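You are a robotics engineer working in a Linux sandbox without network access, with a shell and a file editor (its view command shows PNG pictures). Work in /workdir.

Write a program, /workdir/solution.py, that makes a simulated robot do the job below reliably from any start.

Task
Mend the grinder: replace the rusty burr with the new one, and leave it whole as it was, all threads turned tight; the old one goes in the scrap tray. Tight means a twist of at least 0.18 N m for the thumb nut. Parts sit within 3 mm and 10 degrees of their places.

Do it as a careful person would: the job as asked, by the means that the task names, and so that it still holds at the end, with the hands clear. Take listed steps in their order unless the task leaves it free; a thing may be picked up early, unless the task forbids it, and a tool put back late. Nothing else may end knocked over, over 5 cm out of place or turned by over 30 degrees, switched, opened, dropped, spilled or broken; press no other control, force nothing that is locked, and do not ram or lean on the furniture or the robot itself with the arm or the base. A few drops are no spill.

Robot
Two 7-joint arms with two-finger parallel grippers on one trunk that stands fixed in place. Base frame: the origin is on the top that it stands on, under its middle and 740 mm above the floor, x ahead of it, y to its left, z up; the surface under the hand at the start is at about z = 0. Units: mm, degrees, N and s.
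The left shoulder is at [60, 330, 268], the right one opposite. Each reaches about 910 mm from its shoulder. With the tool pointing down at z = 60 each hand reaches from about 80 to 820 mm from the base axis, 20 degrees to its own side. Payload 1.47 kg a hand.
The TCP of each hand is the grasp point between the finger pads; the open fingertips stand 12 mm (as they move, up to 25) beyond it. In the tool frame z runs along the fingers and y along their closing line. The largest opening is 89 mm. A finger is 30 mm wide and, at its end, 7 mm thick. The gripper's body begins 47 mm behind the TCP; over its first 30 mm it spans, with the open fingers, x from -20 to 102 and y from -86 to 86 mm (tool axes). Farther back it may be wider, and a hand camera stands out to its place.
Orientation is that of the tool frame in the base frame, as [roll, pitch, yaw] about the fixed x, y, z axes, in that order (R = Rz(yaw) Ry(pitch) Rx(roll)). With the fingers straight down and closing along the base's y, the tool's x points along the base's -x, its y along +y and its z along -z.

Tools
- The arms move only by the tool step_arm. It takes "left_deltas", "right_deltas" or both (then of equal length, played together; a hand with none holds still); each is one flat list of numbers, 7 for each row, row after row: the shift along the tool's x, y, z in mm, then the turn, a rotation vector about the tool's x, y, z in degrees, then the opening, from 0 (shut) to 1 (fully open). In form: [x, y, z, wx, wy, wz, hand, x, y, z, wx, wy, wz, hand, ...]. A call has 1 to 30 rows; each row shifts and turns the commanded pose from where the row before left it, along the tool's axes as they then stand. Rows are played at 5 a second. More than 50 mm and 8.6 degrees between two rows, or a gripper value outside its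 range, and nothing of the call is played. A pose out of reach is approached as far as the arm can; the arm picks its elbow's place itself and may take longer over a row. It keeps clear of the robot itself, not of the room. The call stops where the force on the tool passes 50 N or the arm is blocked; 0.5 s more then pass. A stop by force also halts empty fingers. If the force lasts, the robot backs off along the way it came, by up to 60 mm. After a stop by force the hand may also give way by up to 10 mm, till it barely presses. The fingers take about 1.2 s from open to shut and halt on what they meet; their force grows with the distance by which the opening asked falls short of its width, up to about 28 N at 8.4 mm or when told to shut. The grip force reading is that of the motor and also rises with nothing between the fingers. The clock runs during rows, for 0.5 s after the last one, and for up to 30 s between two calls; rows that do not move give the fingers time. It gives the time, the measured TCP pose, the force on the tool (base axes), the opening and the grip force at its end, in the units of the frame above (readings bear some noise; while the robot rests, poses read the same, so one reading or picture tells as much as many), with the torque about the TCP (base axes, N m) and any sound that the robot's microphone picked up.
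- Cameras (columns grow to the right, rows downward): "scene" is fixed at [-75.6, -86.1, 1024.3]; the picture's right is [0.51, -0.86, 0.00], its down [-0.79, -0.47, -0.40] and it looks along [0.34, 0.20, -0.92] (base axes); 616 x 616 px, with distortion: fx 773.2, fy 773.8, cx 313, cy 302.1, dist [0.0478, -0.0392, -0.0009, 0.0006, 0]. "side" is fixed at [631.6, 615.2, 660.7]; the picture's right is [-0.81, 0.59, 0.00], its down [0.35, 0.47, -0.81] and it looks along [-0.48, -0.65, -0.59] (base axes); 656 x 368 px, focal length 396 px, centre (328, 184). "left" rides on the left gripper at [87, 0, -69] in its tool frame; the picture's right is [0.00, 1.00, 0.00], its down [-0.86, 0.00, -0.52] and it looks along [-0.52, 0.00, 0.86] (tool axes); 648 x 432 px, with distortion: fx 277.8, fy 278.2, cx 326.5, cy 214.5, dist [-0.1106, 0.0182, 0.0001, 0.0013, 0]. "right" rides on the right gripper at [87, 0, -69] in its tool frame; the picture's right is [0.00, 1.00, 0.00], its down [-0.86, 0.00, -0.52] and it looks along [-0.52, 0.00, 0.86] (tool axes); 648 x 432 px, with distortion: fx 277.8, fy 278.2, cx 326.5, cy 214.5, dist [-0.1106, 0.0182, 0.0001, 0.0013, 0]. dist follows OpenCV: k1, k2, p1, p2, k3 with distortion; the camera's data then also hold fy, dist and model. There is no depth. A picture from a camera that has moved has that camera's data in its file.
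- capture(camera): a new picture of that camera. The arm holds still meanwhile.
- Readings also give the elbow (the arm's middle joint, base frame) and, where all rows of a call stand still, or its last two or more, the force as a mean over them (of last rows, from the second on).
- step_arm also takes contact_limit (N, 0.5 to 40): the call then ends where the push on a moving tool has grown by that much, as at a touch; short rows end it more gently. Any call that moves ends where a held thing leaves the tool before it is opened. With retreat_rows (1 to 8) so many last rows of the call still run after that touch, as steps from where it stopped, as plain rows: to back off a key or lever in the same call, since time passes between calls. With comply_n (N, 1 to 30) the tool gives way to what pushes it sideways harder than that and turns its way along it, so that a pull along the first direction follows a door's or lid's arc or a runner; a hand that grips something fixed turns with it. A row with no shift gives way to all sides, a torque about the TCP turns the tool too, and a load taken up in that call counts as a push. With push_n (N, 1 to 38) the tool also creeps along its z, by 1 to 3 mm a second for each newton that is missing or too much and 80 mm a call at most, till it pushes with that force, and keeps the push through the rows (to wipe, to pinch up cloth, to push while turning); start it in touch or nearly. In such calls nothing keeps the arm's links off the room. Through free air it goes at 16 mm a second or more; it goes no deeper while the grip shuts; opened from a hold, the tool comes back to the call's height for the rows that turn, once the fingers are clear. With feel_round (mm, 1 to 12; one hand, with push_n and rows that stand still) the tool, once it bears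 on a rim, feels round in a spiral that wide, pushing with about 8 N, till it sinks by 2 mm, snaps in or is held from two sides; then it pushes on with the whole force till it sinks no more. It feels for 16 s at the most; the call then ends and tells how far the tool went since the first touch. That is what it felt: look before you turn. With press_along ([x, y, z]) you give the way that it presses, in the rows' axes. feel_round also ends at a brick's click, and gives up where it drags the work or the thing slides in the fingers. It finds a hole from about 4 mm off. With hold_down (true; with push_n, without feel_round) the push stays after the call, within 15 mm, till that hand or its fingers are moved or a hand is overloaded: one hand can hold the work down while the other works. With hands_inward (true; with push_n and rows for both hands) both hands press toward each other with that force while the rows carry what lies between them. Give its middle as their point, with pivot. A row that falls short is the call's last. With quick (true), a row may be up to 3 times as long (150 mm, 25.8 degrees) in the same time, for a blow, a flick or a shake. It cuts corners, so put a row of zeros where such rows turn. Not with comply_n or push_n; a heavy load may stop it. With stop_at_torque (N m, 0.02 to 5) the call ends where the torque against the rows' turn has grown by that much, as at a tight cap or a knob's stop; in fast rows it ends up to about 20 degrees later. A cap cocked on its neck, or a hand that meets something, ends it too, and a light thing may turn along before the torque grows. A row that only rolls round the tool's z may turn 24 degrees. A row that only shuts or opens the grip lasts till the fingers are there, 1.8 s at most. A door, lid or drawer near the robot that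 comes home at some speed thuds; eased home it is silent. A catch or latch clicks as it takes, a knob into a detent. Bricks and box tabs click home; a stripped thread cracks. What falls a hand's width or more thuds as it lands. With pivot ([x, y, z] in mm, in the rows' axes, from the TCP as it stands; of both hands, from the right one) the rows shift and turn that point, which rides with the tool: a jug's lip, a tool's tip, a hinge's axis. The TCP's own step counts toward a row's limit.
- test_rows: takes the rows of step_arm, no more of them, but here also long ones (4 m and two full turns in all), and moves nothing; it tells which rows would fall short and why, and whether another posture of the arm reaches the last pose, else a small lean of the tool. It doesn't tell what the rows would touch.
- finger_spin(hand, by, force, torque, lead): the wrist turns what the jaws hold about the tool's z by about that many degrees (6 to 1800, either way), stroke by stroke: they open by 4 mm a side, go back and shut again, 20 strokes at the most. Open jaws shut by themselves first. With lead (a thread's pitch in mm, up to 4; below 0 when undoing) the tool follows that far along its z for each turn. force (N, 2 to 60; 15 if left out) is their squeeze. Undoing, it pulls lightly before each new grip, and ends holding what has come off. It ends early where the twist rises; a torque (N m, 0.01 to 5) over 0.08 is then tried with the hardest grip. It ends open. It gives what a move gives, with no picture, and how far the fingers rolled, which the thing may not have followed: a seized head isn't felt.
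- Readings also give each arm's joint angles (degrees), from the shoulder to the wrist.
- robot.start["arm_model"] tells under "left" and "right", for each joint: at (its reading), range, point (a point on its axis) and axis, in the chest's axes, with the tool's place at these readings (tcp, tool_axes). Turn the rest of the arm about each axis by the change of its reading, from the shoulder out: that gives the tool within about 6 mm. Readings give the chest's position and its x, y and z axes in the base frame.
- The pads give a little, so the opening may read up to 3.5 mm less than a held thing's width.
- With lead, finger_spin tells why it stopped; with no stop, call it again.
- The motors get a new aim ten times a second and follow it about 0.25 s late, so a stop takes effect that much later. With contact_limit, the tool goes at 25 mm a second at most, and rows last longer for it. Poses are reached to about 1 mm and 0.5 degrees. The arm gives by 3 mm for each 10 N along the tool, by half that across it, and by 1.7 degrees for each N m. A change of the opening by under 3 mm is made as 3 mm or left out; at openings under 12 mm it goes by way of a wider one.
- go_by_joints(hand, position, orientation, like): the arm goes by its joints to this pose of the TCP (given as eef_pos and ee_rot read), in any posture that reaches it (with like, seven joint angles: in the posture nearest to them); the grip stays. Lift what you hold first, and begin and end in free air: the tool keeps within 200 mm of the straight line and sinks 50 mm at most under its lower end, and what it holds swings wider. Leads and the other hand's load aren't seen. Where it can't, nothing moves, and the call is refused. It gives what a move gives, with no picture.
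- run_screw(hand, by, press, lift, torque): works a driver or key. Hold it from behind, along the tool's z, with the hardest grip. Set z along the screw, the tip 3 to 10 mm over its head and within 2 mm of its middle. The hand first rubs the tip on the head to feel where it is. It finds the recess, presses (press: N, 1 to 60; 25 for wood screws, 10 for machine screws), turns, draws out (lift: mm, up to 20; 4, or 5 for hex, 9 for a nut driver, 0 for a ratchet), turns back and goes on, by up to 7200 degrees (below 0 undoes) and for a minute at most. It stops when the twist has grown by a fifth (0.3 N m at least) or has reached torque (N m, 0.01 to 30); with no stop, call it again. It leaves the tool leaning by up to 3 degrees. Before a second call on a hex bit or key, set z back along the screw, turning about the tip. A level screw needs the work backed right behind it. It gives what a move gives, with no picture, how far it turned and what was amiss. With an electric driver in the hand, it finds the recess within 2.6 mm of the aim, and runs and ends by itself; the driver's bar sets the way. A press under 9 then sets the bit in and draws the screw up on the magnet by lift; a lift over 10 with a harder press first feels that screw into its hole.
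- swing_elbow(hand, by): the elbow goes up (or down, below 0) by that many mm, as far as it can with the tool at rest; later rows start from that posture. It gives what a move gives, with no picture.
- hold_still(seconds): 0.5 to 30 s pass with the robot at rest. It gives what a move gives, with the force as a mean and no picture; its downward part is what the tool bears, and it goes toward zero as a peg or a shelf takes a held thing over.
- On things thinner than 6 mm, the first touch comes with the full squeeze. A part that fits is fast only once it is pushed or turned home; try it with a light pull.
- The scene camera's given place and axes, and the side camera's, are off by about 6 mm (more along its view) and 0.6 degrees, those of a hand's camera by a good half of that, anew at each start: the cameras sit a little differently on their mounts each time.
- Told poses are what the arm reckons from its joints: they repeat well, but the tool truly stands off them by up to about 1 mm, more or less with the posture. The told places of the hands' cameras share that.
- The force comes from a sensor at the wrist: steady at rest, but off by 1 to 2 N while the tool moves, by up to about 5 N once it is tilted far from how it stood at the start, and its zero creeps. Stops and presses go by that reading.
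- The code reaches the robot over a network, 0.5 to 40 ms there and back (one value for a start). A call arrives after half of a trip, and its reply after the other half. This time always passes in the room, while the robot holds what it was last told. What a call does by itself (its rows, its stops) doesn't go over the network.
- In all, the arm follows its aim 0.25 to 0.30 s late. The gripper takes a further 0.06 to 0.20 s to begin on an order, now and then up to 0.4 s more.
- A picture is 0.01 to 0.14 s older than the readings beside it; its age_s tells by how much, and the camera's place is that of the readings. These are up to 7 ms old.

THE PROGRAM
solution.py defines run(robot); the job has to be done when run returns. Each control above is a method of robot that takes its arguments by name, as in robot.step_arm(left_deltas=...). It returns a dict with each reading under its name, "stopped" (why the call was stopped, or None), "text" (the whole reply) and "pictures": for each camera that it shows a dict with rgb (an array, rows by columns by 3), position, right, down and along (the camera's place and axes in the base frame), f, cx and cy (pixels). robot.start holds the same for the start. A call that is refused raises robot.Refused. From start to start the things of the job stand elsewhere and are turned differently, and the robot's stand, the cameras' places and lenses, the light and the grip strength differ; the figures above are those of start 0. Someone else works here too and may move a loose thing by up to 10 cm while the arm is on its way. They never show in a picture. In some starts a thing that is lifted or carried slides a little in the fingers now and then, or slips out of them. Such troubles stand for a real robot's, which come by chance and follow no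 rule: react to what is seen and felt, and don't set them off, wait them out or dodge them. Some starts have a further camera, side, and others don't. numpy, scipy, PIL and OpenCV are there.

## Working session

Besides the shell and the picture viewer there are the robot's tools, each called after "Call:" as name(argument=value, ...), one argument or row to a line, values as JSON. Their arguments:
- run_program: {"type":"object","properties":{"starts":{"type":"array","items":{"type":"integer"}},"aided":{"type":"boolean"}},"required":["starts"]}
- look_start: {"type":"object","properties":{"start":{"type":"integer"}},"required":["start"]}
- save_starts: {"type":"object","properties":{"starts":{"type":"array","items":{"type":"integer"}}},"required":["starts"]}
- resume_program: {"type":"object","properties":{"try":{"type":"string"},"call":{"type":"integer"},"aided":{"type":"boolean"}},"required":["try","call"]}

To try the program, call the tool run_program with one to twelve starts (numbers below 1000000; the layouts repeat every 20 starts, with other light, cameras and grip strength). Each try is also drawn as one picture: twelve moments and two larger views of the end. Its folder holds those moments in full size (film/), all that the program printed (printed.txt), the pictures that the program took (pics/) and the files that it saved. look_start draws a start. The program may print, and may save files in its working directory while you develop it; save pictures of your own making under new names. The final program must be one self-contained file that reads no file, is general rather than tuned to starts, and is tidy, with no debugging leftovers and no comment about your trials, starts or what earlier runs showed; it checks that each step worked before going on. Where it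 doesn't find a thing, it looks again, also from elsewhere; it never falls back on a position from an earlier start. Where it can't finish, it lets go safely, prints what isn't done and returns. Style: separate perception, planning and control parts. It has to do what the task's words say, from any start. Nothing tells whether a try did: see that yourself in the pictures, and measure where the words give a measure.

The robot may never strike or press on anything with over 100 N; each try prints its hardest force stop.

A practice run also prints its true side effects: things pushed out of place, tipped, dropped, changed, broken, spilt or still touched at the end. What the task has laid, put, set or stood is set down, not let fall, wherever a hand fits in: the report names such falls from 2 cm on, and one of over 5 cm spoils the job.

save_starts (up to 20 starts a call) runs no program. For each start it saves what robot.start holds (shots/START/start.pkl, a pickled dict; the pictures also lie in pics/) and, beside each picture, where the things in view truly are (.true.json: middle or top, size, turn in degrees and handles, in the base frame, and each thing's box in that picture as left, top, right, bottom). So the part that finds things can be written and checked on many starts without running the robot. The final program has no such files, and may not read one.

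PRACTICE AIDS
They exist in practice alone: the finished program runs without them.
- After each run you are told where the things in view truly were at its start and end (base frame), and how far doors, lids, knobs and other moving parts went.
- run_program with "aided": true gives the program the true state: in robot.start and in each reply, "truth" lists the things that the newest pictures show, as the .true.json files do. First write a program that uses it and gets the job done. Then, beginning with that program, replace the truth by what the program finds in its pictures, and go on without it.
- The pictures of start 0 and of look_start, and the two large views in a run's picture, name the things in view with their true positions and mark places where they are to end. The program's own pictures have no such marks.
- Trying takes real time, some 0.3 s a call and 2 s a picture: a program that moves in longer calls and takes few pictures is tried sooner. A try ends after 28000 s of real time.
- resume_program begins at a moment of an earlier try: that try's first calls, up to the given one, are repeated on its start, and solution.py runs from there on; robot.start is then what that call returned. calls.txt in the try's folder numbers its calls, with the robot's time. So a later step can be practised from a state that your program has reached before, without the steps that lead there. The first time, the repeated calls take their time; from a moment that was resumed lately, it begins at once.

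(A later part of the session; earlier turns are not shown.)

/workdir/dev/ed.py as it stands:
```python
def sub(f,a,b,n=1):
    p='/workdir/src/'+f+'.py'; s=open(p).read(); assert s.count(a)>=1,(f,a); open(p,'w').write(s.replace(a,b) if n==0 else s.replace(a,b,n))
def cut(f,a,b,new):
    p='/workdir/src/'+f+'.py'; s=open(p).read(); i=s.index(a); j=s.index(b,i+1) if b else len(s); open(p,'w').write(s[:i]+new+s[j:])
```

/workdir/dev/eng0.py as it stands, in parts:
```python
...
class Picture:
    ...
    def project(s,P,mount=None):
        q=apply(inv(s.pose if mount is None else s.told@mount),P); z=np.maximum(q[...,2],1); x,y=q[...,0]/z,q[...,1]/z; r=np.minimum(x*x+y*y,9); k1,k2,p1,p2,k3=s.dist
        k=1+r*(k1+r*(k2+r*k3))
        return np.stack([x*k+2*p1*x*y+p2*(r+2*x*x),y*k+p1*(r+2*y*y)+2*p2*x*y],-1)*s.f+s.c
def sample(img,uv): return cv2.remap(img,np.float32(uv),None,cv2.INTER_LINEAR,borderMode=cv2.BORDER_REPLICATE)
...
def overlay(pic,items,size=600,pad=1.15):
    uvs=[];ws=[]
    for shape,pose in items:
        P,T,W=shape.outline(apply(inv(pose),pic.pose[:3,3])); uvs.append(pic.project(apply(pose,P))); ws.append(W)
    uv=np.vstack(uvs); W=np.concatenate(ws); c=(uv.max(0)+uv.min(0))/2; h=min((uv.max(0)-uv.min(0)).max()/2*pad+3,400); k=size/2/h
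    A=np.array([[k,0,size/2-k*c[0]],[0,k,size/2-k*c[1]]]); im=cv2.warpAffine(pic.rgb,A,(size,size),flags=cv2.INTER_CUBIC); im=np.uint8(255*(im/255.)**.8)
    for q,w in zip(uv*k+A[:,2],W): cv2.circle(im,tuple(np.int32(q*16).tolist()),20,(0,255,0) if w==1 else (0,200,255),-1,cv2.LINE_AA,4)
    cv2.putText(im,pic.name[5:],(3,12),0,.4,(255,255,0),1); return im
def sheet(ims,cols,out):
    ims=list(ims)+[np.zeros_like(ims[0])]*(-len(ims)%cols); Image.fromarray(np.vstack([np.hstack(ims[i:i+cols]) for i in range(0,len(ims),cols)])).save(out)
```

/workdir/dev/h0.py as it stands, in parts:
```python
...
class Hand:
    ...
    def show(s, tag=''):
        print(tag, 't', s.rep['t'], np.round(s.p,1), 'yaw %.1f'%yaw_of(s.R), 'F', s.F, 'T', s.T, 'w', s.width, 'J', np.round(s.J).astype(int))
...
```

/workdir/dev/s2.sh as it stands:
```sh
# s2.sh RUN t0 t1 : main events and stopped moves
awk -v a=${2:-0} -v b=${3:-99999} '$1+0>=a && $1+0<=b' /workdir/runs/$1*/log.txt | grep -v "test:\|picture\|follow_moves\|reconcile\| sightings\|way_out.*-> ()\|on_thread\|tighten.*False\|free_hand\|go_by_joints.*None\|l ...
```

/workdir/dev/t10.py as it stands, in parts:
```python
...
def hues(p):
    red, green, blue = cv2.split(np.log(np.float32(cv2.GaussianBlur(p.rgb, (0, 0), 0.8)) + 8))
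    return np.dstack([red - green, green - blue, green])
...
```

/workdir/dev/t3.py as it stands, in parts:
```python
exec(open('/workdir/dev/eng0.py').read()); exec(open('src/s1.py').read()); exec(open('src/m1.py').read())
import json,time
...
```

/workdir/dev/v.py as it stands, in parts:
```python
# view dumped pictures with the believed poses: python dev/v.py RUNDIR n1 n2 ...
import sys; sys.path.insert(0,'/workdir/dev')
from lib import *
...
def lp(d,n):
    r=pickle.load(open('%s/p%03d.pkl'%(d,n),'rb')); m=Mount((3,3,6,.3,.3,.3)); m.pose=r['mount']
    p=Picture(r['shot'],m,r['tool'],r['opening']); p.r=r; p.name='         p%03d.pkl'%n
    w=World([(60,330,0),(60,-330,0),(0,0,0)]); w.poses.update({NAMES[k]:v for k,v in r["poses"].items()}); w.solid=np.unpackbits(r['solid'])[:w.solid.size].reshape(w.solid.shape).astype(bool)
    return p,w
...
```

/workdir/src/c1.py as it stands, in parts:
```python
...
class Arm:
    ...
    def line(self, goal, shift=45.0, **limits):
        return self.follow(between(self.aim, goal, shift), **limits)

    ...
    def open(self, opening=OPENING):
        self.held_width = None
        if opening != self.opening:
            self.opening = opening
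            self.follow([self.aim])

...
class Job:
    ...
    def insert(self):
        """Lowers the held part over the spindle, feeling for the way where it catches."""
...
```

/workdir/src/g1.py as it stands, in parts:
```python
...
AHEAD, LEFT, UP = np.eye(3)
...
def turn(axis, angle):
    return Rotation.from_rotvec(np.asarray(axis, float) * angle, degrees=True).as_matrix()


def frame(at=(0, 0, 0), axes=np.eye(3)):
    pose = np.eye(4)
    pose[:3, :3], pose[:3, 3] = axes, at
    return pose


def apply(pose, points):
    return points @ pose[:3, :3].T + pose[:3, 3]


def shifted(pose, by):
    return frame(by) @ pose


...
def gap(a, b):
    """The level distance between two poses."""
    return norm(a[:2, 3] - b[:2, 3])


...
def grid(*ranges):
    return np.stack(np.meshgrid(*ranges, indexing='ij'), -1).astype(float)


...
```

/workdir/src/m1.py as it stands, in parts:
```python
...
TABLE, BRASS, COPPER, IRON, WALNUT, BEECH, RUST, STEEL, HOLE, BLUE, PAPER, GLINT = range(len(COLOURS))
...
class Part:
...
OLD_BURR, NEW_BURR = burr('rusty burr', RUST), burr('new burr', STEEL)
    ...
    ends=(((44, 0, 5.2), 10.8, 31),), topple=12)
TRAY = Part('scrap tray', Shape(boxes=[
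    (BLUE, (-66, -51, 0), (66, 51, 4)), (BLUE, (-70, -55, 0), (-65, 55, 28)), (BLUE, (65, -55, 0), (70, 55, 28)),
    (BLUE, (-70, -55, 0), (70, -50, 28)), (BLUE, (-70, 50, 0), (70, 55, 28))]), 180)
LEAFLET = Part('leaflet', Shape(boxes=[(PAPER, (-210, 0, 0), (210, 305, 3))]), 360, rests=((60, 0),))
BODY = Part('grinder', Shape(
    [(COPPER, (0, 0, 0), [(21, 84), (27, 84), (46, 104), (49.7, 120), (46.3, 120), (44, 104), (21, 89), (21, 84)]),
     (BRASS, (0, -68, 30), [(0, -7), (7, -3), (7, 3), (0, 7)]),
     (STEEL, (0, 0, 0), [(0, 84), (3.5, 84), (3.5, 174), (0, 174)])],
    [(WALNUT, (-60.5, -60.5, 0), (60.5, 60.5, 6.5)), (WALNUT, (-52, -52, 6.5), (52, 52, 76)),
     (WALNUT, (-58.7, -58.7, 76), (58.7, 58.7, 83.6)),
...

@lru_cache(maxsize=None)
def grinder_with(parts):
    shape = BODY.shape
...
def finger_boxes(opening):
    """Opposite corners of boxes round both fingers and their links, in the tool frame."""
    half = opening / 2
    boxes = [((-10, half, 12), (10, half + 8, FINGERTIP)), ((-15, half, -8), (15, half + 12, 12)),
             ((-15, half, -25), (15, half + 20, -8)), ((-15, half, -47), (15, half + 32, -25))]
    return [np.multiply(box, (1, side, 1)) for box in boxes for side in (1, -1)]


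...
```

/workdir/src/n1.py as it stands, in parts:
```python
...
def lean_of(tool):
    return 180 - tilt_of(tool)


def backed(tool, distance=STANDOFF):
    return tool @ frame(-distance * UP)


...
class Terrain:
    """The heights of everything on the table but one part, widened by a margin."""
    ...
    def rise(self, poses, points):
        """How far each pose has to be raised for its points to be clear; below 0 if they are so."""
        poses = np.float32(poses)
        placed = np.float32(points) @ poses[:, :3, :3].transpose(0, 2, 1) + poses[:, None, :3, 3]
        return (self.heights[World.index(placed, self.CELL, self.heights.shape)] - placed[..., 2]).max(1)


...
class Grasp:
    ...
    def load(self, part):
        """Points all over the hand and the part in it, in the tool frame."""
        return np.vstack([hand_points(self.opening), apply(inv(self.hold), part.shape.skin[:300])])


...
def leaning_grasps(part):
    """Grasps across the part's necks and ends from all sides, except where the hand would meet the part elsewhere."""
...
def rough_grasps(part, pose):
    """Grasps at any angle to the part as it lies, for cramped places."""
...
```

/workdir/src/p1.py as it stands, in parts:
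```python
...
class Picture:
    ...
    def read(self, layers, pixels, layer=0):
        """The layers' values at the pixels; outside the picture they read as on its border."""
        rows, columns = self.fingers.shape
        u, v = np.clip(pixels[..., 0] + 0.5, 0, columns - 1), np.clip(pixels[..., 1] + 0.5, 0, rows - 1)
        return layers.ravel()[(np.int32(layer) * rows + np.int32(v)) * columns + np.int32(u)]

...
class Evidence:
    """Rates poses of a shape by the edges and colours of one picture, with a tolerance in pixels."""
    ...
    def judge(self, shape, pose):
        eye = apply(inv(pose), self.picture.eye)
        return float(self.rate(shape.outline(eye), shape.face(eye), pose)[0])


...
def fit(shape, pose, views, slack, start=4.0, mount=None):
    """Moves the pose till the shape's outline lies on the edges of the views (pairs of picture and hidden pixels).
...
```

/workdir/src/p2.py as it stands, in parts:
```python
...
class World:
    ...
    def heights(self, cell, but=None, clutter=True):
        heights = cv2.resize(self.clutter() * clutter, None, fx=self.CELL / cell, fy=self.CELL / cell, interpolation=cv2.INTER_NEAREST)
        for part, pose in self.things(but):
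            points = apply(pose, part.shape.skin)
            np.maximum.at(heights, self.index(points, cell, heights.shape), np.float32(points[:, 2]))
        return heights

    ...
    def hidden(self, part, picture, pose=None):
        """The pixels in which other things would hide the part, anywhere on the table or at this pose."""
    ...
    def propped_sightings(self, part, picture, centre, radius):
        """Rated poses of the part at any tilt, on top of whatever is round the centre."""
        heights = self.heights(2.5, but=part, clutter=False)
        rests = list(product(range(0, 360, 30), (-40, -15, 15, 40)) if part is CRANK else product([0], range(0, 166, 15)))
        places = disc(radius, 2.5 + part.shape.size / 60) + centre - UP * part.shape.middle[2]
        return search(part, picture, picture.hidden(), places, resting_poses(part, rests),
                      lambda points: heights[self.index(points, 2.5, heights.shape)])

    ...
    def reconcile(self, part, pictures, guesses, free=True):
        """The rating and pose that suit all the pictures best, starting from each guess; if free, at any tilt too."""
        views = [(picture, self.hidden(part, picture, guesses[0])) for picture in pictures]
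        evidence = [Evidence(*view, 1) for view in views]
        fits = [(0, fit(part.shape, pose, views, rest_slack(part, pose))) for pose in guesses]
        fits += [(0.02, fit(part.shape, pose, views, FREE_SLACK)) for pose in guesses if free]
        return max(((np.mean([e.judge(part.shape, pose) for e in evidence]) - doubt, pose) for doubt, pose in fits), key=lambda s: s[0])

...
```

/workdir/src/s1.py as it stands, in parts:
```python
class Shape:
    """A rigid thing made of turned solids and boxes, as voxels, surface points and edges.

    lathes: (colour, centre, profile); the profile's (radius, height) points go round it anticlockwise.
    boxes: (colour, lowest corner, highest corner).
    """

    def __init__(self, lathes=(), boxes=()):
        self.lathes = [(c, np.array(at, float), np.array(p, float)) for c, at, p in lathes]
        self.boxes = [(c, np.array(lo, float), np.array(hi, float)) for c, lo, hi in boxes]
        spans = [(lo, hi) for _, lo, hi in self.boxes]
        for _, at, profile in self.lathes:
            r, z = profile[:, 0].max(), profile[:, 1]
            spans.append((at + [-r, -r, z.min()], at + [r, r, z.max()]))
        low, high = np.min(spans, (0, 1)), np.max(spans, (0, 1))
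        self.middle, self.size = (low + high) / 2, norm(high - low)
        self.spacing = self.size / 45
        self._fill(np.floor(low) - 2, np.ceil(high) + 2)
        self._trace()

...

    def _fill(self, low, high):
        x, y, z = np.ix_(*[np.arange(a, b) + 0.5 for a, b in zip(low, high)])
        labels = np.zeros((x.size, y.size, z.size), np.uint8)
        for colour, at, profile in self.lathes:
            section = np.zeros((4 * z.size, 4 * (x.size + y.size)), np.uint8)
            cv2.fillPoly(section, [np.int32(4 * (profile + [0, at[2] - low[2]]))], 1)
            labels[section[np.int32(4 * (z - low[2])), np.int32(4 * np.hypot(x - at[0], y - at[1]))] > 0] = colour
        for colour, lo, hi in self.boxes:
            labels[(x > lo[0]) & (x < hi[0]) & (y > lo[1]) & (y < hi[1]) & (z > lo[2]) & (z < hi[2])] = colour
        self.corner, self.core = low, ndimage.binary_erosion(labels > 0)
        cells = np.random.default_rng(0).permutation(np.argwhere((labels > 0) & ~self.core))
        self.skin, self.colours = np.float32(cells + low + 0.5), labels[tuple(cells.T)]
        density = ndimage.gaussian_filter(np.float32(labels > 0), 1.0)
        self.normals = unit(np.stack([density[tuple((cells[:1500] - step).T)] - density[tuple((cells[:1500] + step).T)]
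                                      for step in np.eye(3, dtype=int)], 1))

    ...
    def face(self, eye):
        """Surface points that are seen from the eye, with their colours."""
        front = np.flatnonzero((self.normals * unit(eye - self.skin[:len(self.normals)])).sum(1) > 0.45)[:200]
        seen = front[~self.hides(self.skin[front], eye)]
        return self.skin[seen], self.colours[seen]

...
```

View /tmp/v.png

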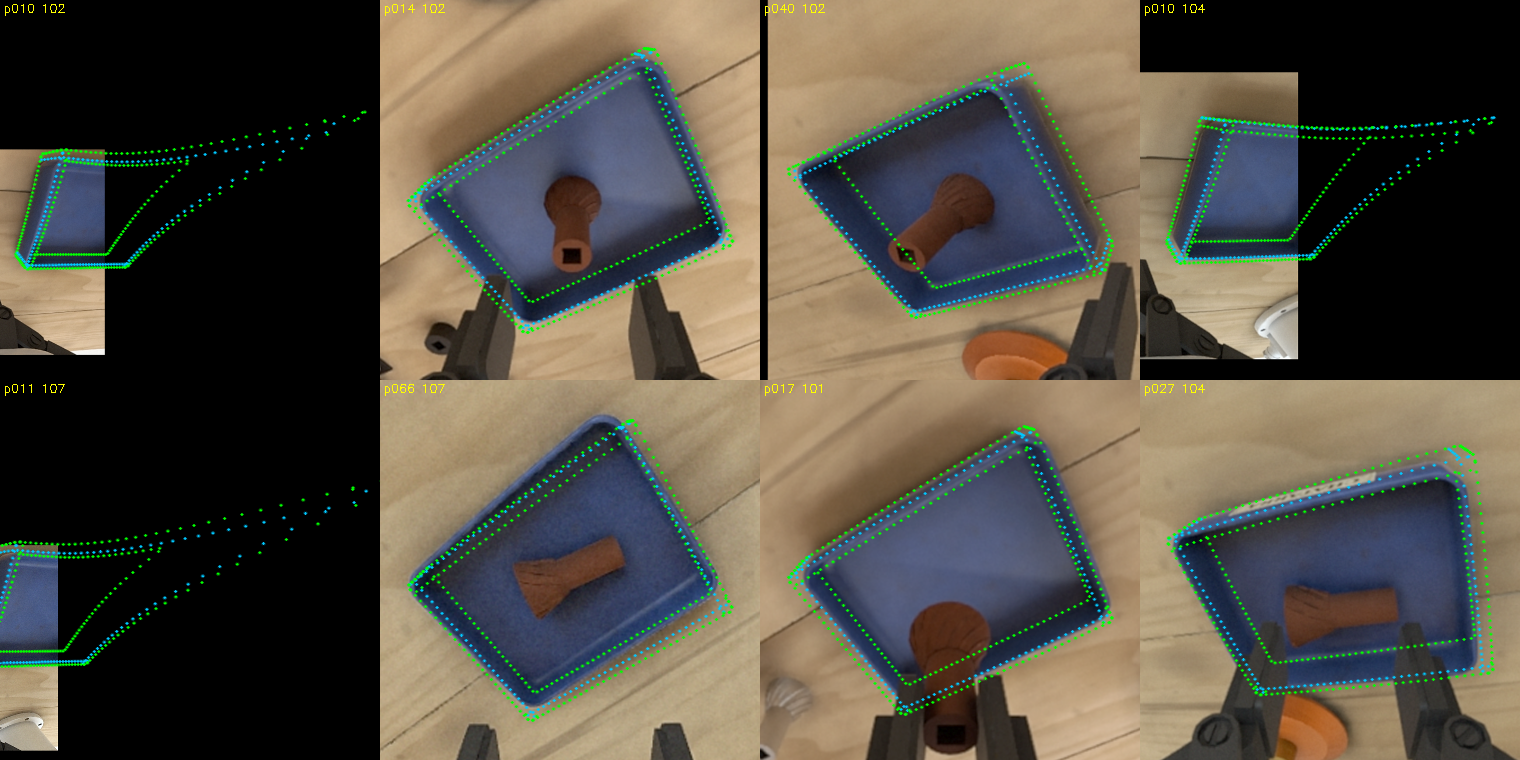

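```bash
cd /workdir; cat > /tmp/a.py <<'E'
import sys; sys.path.insert(0,'/workdir/dev')
from v import *
ims=[]
for r,n in (('102',14),('102',40),('107',66),('104',27)):
  for z in (28,0):
    p,w=lp('/workdir/runs/037_start'+r,n); t=p.r['truth'].get('scrap tray'); 
    T=frame((*t['top'][:2],z),turn(UP,t['yaw'])); g=grid(np.arange(-80,80,.4),np.arange(-70,70,.4),[0])[:,:,0].transpose(1,0,2)
    im=sample(p.rgb,p.project(apply(T,g))); im=np.uint8(255*(im/255.)**.7).copy()
    for x in (-70,-60,60,70): cv2.line(im,(int((x+80)/.4),0),(int((x+80)/.4),400),(0,255,0) if abs(x)==70 else (255,255,0),1)
    for y in (-55,-45,45,55): cv2.line(im,(0,int((y+70)/.4)),(400,int((y+70)/.4)),(0,255,0) if abs(y)==55 else (255,255,0),1)
    e=apply(inv(T),p.eye); cv2.putText(im,'%s z%d eye %d %d %d'%(r,z,*e),(3,12),0,.45,(255,0,0),1); ims.append(im)
sheet(ims[::2]+ims[1::2],4,'/tmp/v.png')
E
python /tmp/a.py
```

```text
(no output)
```

View /tmp/v.png

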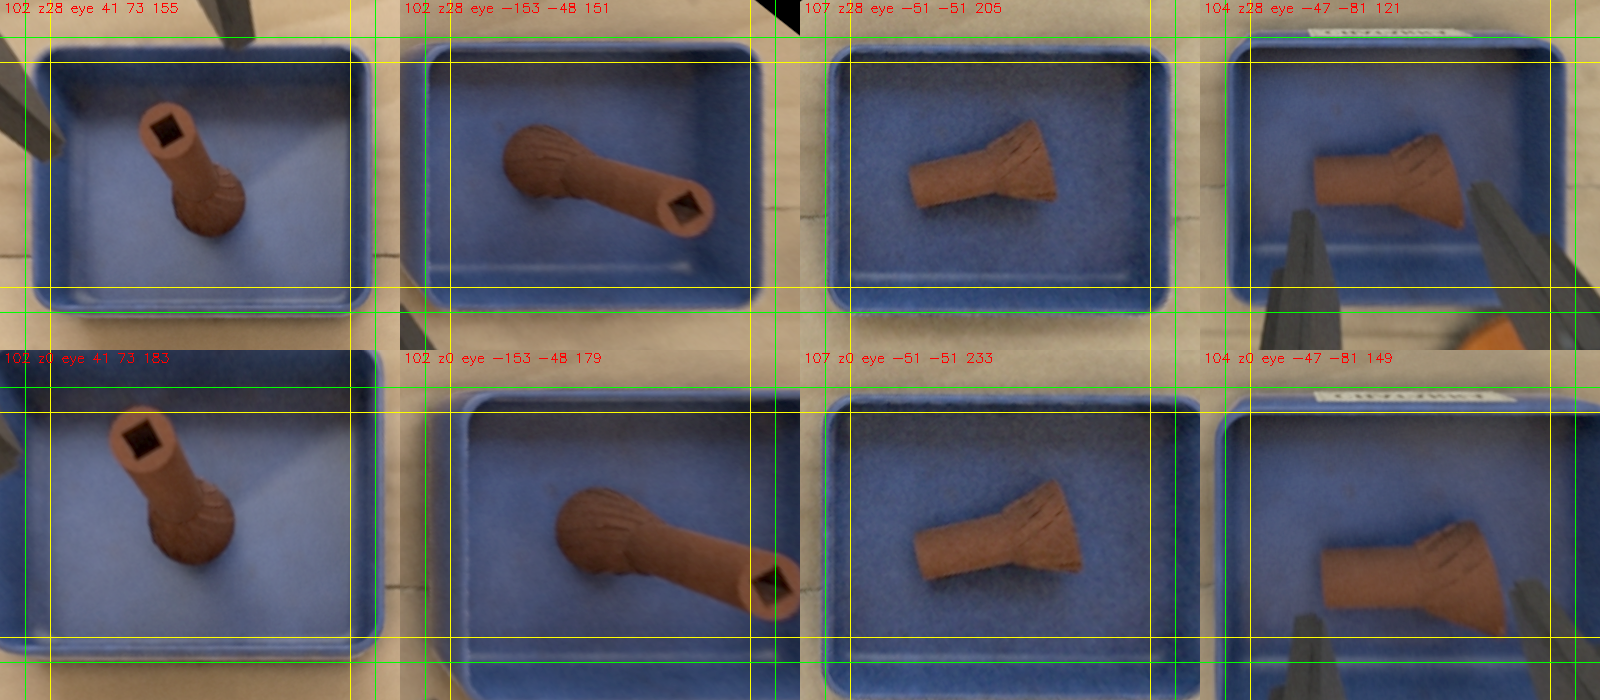

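```bash
cd /workdir; python - <<'E'
exec(open('/workdir/dev/ed.py').read())
sub('src/s1.py','''    boxes: (colour, lowest corner, highest corner).
    """

    def __init__(self, lathes=(), boxes=()):
''','''    boxes: (colour, lowest corner, highest corner).
    hollow: the corners of a box that is cut out, and whose edges do not show.
    """

    def __init__(self, lathes=(), boxes=(), hollow=((0, 0, 0), (0, 0, 0))):
''')
sub('src/s1.py','self._fill(np.floor(low) - 2, np.ceil(high) + 2)','self._fill(np.floor(low) - 2, np.ceil(high) + 2, hollow)')
sub('src/s1.py','def _fill(self, low, high):','def _fill(self, low, high, hollow):')
sub('src/s1.py','''        for colour, lo, hi in self.boxes:
            labels''','''        for colour, lo, hi in [*self.boxes, (0, *hollow)]:
            labels''')
E
cat > /tmp/a.py <<'E'
import sys; sys.path.insert(0,'/workdir/dev')
from v import *
cases=[]
for r in '100 101 102 104 107 147'.split():
    d='/workdir/runs/037_start'+r
    for m in re.finditer(r'confirm scrap tray pic(\d+)',open(d+'/log.txt').read()):
        p,w=lp(d,int(m.group(1))); t=p.r['truth'].get('scrap tray')
        if t and 'top' in t and len([c for c in cases if c[0]==r])<7: cases.append((r,p,w.hidden(TRAY,p,w.poses[TRAY]),frame((*t['top'][:2],0),turn(UP,t['yaw']))))
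print(len(cases))
def mk(a,b,h):
    s=Shape(boxes=[(BLUE,(-a,-b,0),(a,b,h))],hollow=((-a+3,-b+3,4),(a-3,b-3,40))); s.edges=s.edges[(abs(s.edges[:,0,:2])<(a-8,b-8)).any(1)]; return s
ev=[Evidence(p,h,1) for _,p,h,_ in cases]
for name,s in [('old',TRAY.shape)]+[((a,b,h),mk(a,b,h)) for a,b,h in ((68,53,28),(67,52,28),(68,53,26),(67,52,26),(68,53,24),(69,54,26),(70,55,22))]:
    R=[];E=[]
    for (r,p,h,T),e in zip(cases,ev):
        q=fit(s,shifted(T,[3,-3,0]),[(p,h)],(8,8,.05,.01,.01,15),8); R.append(e.judge(s,q)); E.append(gap(q,T))
    print(name,np.percentile(R,[10,30,50,90]).round(2),np.percentile(E,[50,90]).round(1))
E
python /tmp/a.py
```

```text
32Traceback (most recent call last):
  File "<stdin>", line 2, in <module>
  File "<string>", line 2, in sub
FileNotFoundError: [Errno 2] No such file or directory: '/workdir/src/src/s1.py.py'
Traceback (most recent call last):
  File "/tmp/a.py", line 13, in <module>
    for name,s in [('old',TRAY.shape)]+[((a,b,h),mk(a,b,h)) for a,b,h in ((68,53,28),(67,52,28),(68,53,26),(67,52,26),(68,53,24),(69,54,26),(70,55,22))]:
                                                 ~~^^^^^^^
  File "/tmp/a.py", line 11, in mk
    s=Shape(boxes=[(BLUE,(-a,-b,0),(a,b,h))],hollow=((-a+3,-b+3,4),(a-3,b-3,40))); s.edges=s.edges[(abs(s.edges[:,0,:2])<(a-8,b-8)).any(1)]; return s
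TypeError: Shape.__init__() got an unexpected keyword argument 'hollow'
```

```bash
cd /workdir; cat dev/ed.py; python - <<'E'
exec(open('/workdir/dev/ed.py').read())
sub('s1','''    boxes: (colour, lowest corner, highest corner).
    """

    def __init__(self, lathes=(), boxes=()):
''','''    boxes: (colour, lowest corner, highest corner).
    hollow: the corners of a box that is cut out, and whose edges do not show.
    """

    def __init__(self, lathes=(), boxes=(), hollow=((0, 0, 0), (0, 0, 0))):
''')
sub('s1','self._fill(np.floor(low) - 2, np.ceil(high) + 2)','self._fill(np.floor(low) - 2, np.ceil(high) + 2, hollow)')
sub('s1','def _fill(self, low, high):','def _fill(self, low, high, hollow):')
sub('s1','''        for colour, lo, hi in self.boxes:
            labels''','''        for colour, lo, hi in [*self.boxes, (0, *hollow)]:
            labels''')
E
python /tmp/a.py
```

```text
def sub(f,a,b,n=1):
    p='/workdir/src/'+f+'.py'; s=open(p).read(); assert s.count(a)>=1,(f,a); open(p,'w').write(s.replace(a,b) if n==0 else s.replace(a,b,n))
def cut(f,a,b,new):
    p='/workdir/src/'+f+'.py'; s=open(p).read(); i=s.index(a); j=s.index(b,i+1) if b else len(s); open(p,'w').write(s[:i]+new+s[j:])
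32
old [0.23 0.27 0.33 0.42] [3.4 6.1]
(68, 53, 28) [0.28 0.41 0.49 0.69] [2.5 4.8]
(67, 52, 28) [0.28 0.43 0.51 0.7 ] [2.6 4.6]
(68, 53, 26) [0.31 0.43 0.53 0.71] [2.1 4.5]
(67, 52, 26) [0.29 0.45 0.52 0.7 ] [2.3 4.1]
(68, 53, 24) [0.34 0.46 0.53 0.68] [2. 5.]
(69, 54, 26) [0.3  0.42 0.52 0.69] [2.3 4.7]
(70, 55, 22) [0.31 0.45 0.52 0.69] [2.9 6. ]
```

```bash
cd /workdir; python - <<'E'
exec(open('/workdir/dev/ed.py').read())
cut('m1',"TRAY = Part('scrap tray'","LEAFLET = ","""TRAY = Part('scrap tray', Shape(boxes=[(BLUE, (-68, -53, 0), (68, 53, 26.6))], hollow=((-65, -50, 4), (65, 50, 28))), 180)
TRAY.shape.edges = TRAY.shape.edges[(abs(TRAY.shape.edges[:, 0, :2]) < (60, 45)).any(1)]  # its corners are rounded
""")
E
cat > /tmp/b.py <<'E'
exec(open('/tmp/a.py').read().split('def mk')[0])
out=[]
for r,p,h,T in cases:
    q=fit(TRAY.shape,shifted(T,[3,-3,0]),[(p,h)],(8,8,.05,.01,.01,15),8); R=Evidence(p,h,1).judge(TRAY.shape,q)
    pts,_=TRAY.shape.face(apply(inv(q),p.eye)); px=p.project(apply(q,pts)); vis=~p.read(h,px)
    red,green,blue=cv2.split(np.log(np.float32(cv2.GaussianBlur(p.rgb,(0,0),.8))+8)); lk=p.likeness; hues=np.dstack([red-green,green-blue,green])-p.mount.table
    u,v=np.int32(px[vis]).T
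    out.append((R,overlay(p,[(TRAY.shape,q)],260,1.15,'%s %.2f'%(r,R))))
    print(r,'%.2f vis %.2f like %.0f'%(R,vis.mean(),lk[BLUE][v,u].mean()),np.median(hues[v,u],0).round(2),hues[v,u].std(0).round(2))
sheet([im for _,im in sorted(out,key=lambda o:o[0])[:12]],6,'/tmp/v.png')
E
python /tmp/b.py
```

```text
32
100 0.55 vis 0.75 like 93 [-0.29 -0.7  -0.89] [0.1  0.1  0.24]
100 0.53 vis 0.82 like 91 [-0.27 -0.69 -0.96] [0.12 0.12 0.23]
100 0.39 vis 0.55 like 95 [-0.3  -0.63 -0.97] [0.07 0.08 0.31]
101 0.47 vis 0.76 like 87 [-0.32 -0.66 -1.17] [0.09 0.14 0.32]
101 0.60 vis 0.68 like 94 [-0.29 -0.59 -0.62] [0.07 0.08 0.41]
101 0.70 vis 0.79 like 95 [-0.31 -0.63 -0.66] [0.07 0.08 0.37]
101 0.70 vis 0.81 like 92 [-0.29 -0.6  -0.8 ] [0.08 0.09 0.43]
101 0.67 vis 0.80 like 95 [-0.33 -0.67 -0.98] [0.08 0.08 0.33]
101 0.25 vis 0.43 like 94 [-0.28 -0.6  -0.91] [0.07 0.09 0.3 ]
101 0.52 vis 0.65 like 98 [-0.33 -0.7  -0.9 ] [0.09 0.09 0.16]
102 0.57 vis 0.79 like 98 [-0.36 -0.72 -0.83] [0.06 0.06 0.3 ]
102 0.45 vis 0.61 like 96 [-0.34 -0.69 -0.81] [0.08 0.09 0.3 ]
102 0.39 vis 0.56 like 93 [-0.27 -0.57 -1.  ] [0.07 0.09 0.5 ]
102 0.71 vis 0.81 like 94 [-0.32 -0.65 -0.71] [0.08 0.09 0.37]
102 0.73 vis 0.86 like 91 [-0.29 -0.62 -0.79] [0.09 0.09 0.43]
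102 0.39 vis 0.63 like 72 [-0.37 -0.71 -0.83] [0.14 0.24 0.47]
102 0.29 vis 0.49 like 83 [-0.26 -0.51 -0.51] [0.1  0.1  0.53]
104 0.36 vis 0.61 like 93 [-0.31 -0.65 -1.17] [0.08 0.08 0.36]
104 0.65 vis 0.85 like 97 [-0.34 -0.69 -0.81] [0.06 0.06 0.33]
104 0.51 vis 0.68 like 97 [-0.34 -0.67 -0.75] [0.07 0.07 0.32]
104 0.54 vis 0.78 like 96 [-0.35 -0.72 -1.01] [0.09 0.1  0.24]
104 0.57 vis 0.73 like 95 [-0.29 -0.7  -0.87] [0.09 0.08 0.25]
104 0.52 vis 0.65 like 87 [-0.27 -0.68 -1.1 ] [0.16 0.16 0.23]
104 0.41 vis 0.61 like 88 [-0.27 -0.59 -1.18] [0.08 0.09 0.37]
107 0.54 vis 0.75 like 98 [-0.33 -0.69 -0.73] [0.06 0.07 0.3 ]
107 0.41 vis 0.56 like 95 [-0.32 -0.66 -0.71] [0.08 0.09 0.3 ]
107 0.10 vis 0.55 like 2 [-0.01 -0.01 -0.06] [0.06 0.07 0.33]
107 0.10 vis 0.55 like 2 [-0.01 -0.01 -0.04] [0.06 0.07 0.36]
107 0.43 vis 0.69 like 88 [-0.26 -0.52 -0.46] [0.06 0.07 0.42]
107 0.68 vis 0.89 like 96 [-0.3  -0.59 -0.7 ] [0.06 0.07 0.38]
107 0.58 vis 0.68 like 90 [-0.27 -0.56 -0.86] [0.08 0.09 0.45]
147 0.41 vis 0.48 like 95 [-0.33 -0.72 -1.12] [0.08 0.08 0.23]
```

View /tmp/v.png

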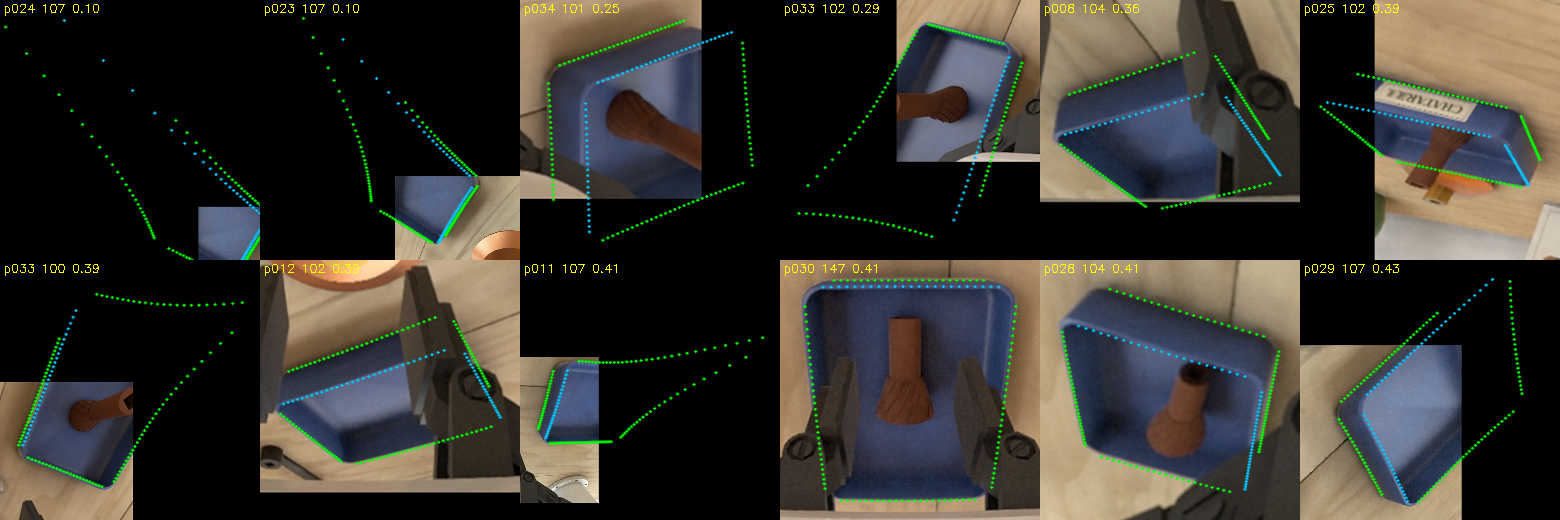

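```bash
cd /workdir; bash dev/s2.sh 037_start103 280 9999 | grep -v "^ *[0-9]* park\|swap_arms" | head -30; grep picture runs/037_start103/log.txt | tail -12 | tr '\n' ' '
```

```text
 294 examine rusty burr [270 120 96 y-90 t0] -> (0.54 [247 108 108 y-70 t91])
 294 plan rusty burr tray [270 120 231 y165 t180] -> None
 310 plan rusty burr tray [370 -560 400 y-37 t180] -> None
 335 calibrate -> (pic25 pic26 pic27)
 335 plan rusty burr aside [270 120 250 y5 t180] -> None
 341 plan rusty burr aside [370 560 400 y37 t180] -> None
 357 sighting_on_spindle rusty burr pic29 -> (0.37 [271 120 71 y-91 t1])
 393 examine rusty burr [270 120 96 y-90 t0] -> (0.56 [248 108 109 y-106 t91])
 393 plan rusty burr tray [270 120 231 y165 t180] -> None
 413 plan rusty burr tray [370 -560 400 y-37 t180] -> None
 420 plan rusty burr aside [370 560 400 y37 t180] -> None
 425 plan rusty burr aside [370 560 400 y37 t180] -> None
 441 sighting_on_spindle rusty burr pic39 -> (0.39 [270 120 71 y-90 t0])
 478 examine rusty burr [270 120 96 y-90 t0] -> (0.56 [248 108 108 y-63 t90])
 478 plan rusty burr tray [270 120 231 y165 t180] -> None
 497 plan rusty burr tray [370 -560 400 y-37 t180] -> None
 504 plan rusty burr aside [370 560 400 y37 t180] -> None
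 510 plan rusty burr aside [370 560 400 y37 t180] -> None
 525 sighting_on_spindle rusty burr pic49 -> (0.35 [271 120 66 y-90 t0])
 561 examine rusty burr [270 120 96 y-90 t0] -> (0.55 [247 107 110 y-112 t94])
 561 plan rusty burr tray [270 120 231 y165 t180] -> None
 581 plan rusty burr tray [370 -560 400 y-37 t180] -> None
 588 plan rusty burr aside [370 560 400 y37 t180] -> None
 592 plan rusty burr aside [370 560 400 y37 t180] -> None
 472.5 picture 47  478.4 picture 48  525.3 picture 49  528.1 picture 50  530.5 picture 51  534.0 picture 52  542.8 picture 53  546.6 picture 54  546.6 picture 55  552.4 picture 56  555.6 picture 57  561.5 picture 58 
```

```bash
cd /workdir; cat > /tmp/a.py <<'E'
import sys; sys.path.insert(0,'/workdir/dev')
from v import *
ims=[]
d='/workdir/runs/037_start103'
p,w=lp(d,58); pics=[lp(d,n)[0] for n in (56,57,58)]
mid=np.array([270,120,125.]); poses=[q for p in pics for _,q in w.propped_sightings(OLD_BURR,p,mid,48)[:3]]
r,q=w.reconcile(OLD_BURR,pics,poses); print(r,q.round(2),p.r['truth']['rusty burr']); pickle.dump(q,open('/tmp/q103.pkl','wb'))
sheet([overlay(p,[(OLD_BURR.shape,q),(BODY.shape,w.poses[BODY])],450,.7) for p in pics],3,'/tmp/v.png')
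E
python /tmp/a.py
```

```text
0.5998774393632811 [[-0.0000e+00 -8.9000e-01  4.5000e-01  2.4801e+02]
 [-2.0000e-02  4.5000e-01  8.9000e-01  1.0822e+02]
 [-1.0000e+00 -1.0000e-02 -2.0000e-02  1.0981e+02]
 [ 0.0000e+00  0.0000e+00  0.0000e+00  1.0000e+00]] {'name': 'rusty burr', 'centre': [260.0, 132.0, 108.0], 'size': [33.0, 33.0, 56.0], 'yaw': -25.0, 'tilt': 91, 'foot_top_z': [86.0, 130.0]}
```

View /tmp/v.png

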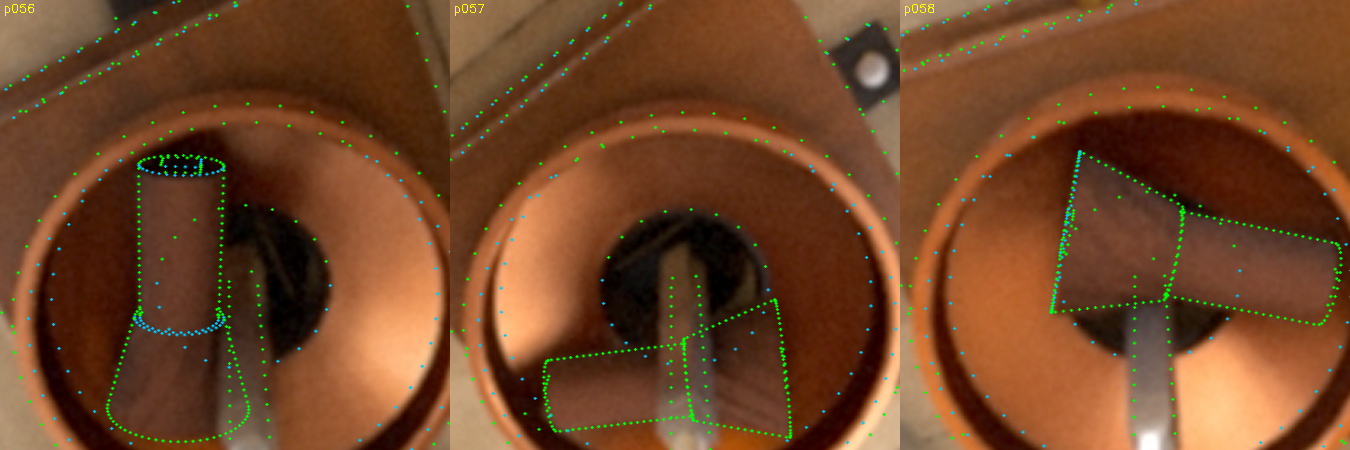

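```bash
cd /workdir; python - <<'E'
exec(open('/workdir/dev/ed.py').read())
cut('m1',"@lru_cache(maxsize=None)\ndef hand_points",None,'''def box_points(low, high, step):
    """Points on the faces of a box, at most a step apart."""
    points = grid(*[np.linspace(a, b, 2 + int(abs(b - a) / step)) for a, b in zip(low, high)]).reshape(-1, 3)
    return points[((points == low) | (points == high)).any(1)]


@lru_cache(maxsize=None)
def hand_points(opening):
    """Points all over the fingers, the gripper's body, its camera and the wrist, in the tool frame."""
    side = opening / 2 + 42
    body = [((-20, -side, -77), (20, side, -47)), ((20, -25, -100), (102, 25, -47)), ((-45, -65, -150), (45, 65, -77))]
    groups = (finger_boxes(opening), 9), (body, 16), ([((-75, -75, -300), (75, 75, -170))], 30)
    return np.vstack([box_points(*box, step) for boxes, step in groups for box in boxes])
''')
E
cat > /tmp/a.py <<'E'
import sys; sys.path.insert(0,'/workdir/dev')
from v import *
print(len(hand_points(44)))
d='/workdir/runs/037_start103'
p,w=lp(d,58); q=pickle.load(open('/tmp/q103.pkl','rb')); part=OLD_BURR; w.poses[part]=q
H=w.heights(2.5,part); T=Terrain(w,2.5,but=part); T.heights=H
for slack in (9,6,4):
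    out=[]
    for kind,gs in (('lean',leaning_grasps(part)),('rough',list(rough_grasps(part,q)))):
      for g in gs:
        if lean_of(q@g.hold)>60: continue
        for sh in (0,5,-5):
            tool=q@g.hold@frame(sh*AHEAD); pts=hand_points(round(g.width+slack))
            out.append((T.rise([backed(tool,x) for x in (0,8,15,30,45)],pts).max(),kind,sh,round(lean_of(tool)),g.width,apply(g.hold,np.array([sh,0,17.5])).round().tolist()))
    print(slack,*[('%.1f'%o[0],*o[1:]) for o in sorted(out)[:6]],sep='\n  ')
E
python /tmp/a.py
```

```text
1116
9
  ('3.3', 'rough', -5, 15, 32, [1.0, -3.0, 11.0])
  ('3.3', 'rough', 5, 15, 32, [1.0, -3.0, 11.0])
  ('4.6', 'rough', -5, 0, 34, [-0.0, -5.0, 25.0])
  ('4.6', 'rough', 5, 0, 34, [-0.0, -5.0, 25.0])
  ('4.6', 'rough', 0, 0, 34, [0.0, -4.0, 21.0])
  ('4.6', 'rough', 0, 0, 34, [0.0, -4.0, 21.0])
6
  ('1.9', 'rough', -5, 15, 32, [1.0, -3.0, 11.0])
  ('1.9', 'rough', 5, 15, 32, [1.0, -3.0, 11.0])
  ('4.3', 'rough', -5, 0, 36, [-0.0, -2.0, 12.0])
  ('4.3', 'rough', 5, 0, 36, [-0.0, -2.0, 12.0])
  ('4.3', 'rough', -5, 0, 32, [-0.0, -3.0, 11.0])
  ('4.3', 'rough', 5, 0, 32, [-0.0, -3.0, 11.0])
4
  ('-0.9', 'rough', -5, 0, 34, [-0.0, -5.0, 25.0])
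  ('-0.9', 'rough', 5, 0, 34, [-0.0, -5.0, 25.0])
  ('1.5', 'rough', -5, 15, 36, [-1.0, -2.0, 16.0])
  ('1.5', 'rough', 5, 15, 36, [-1.0, -2.0, 16.0])
  ('1.9', 'rough', -5, 15, 32, [1.0, -3.0, 11.0])
  ('1.9', 'rough', 5, 15, 32, [1.0, -3.0, 11.0])
```

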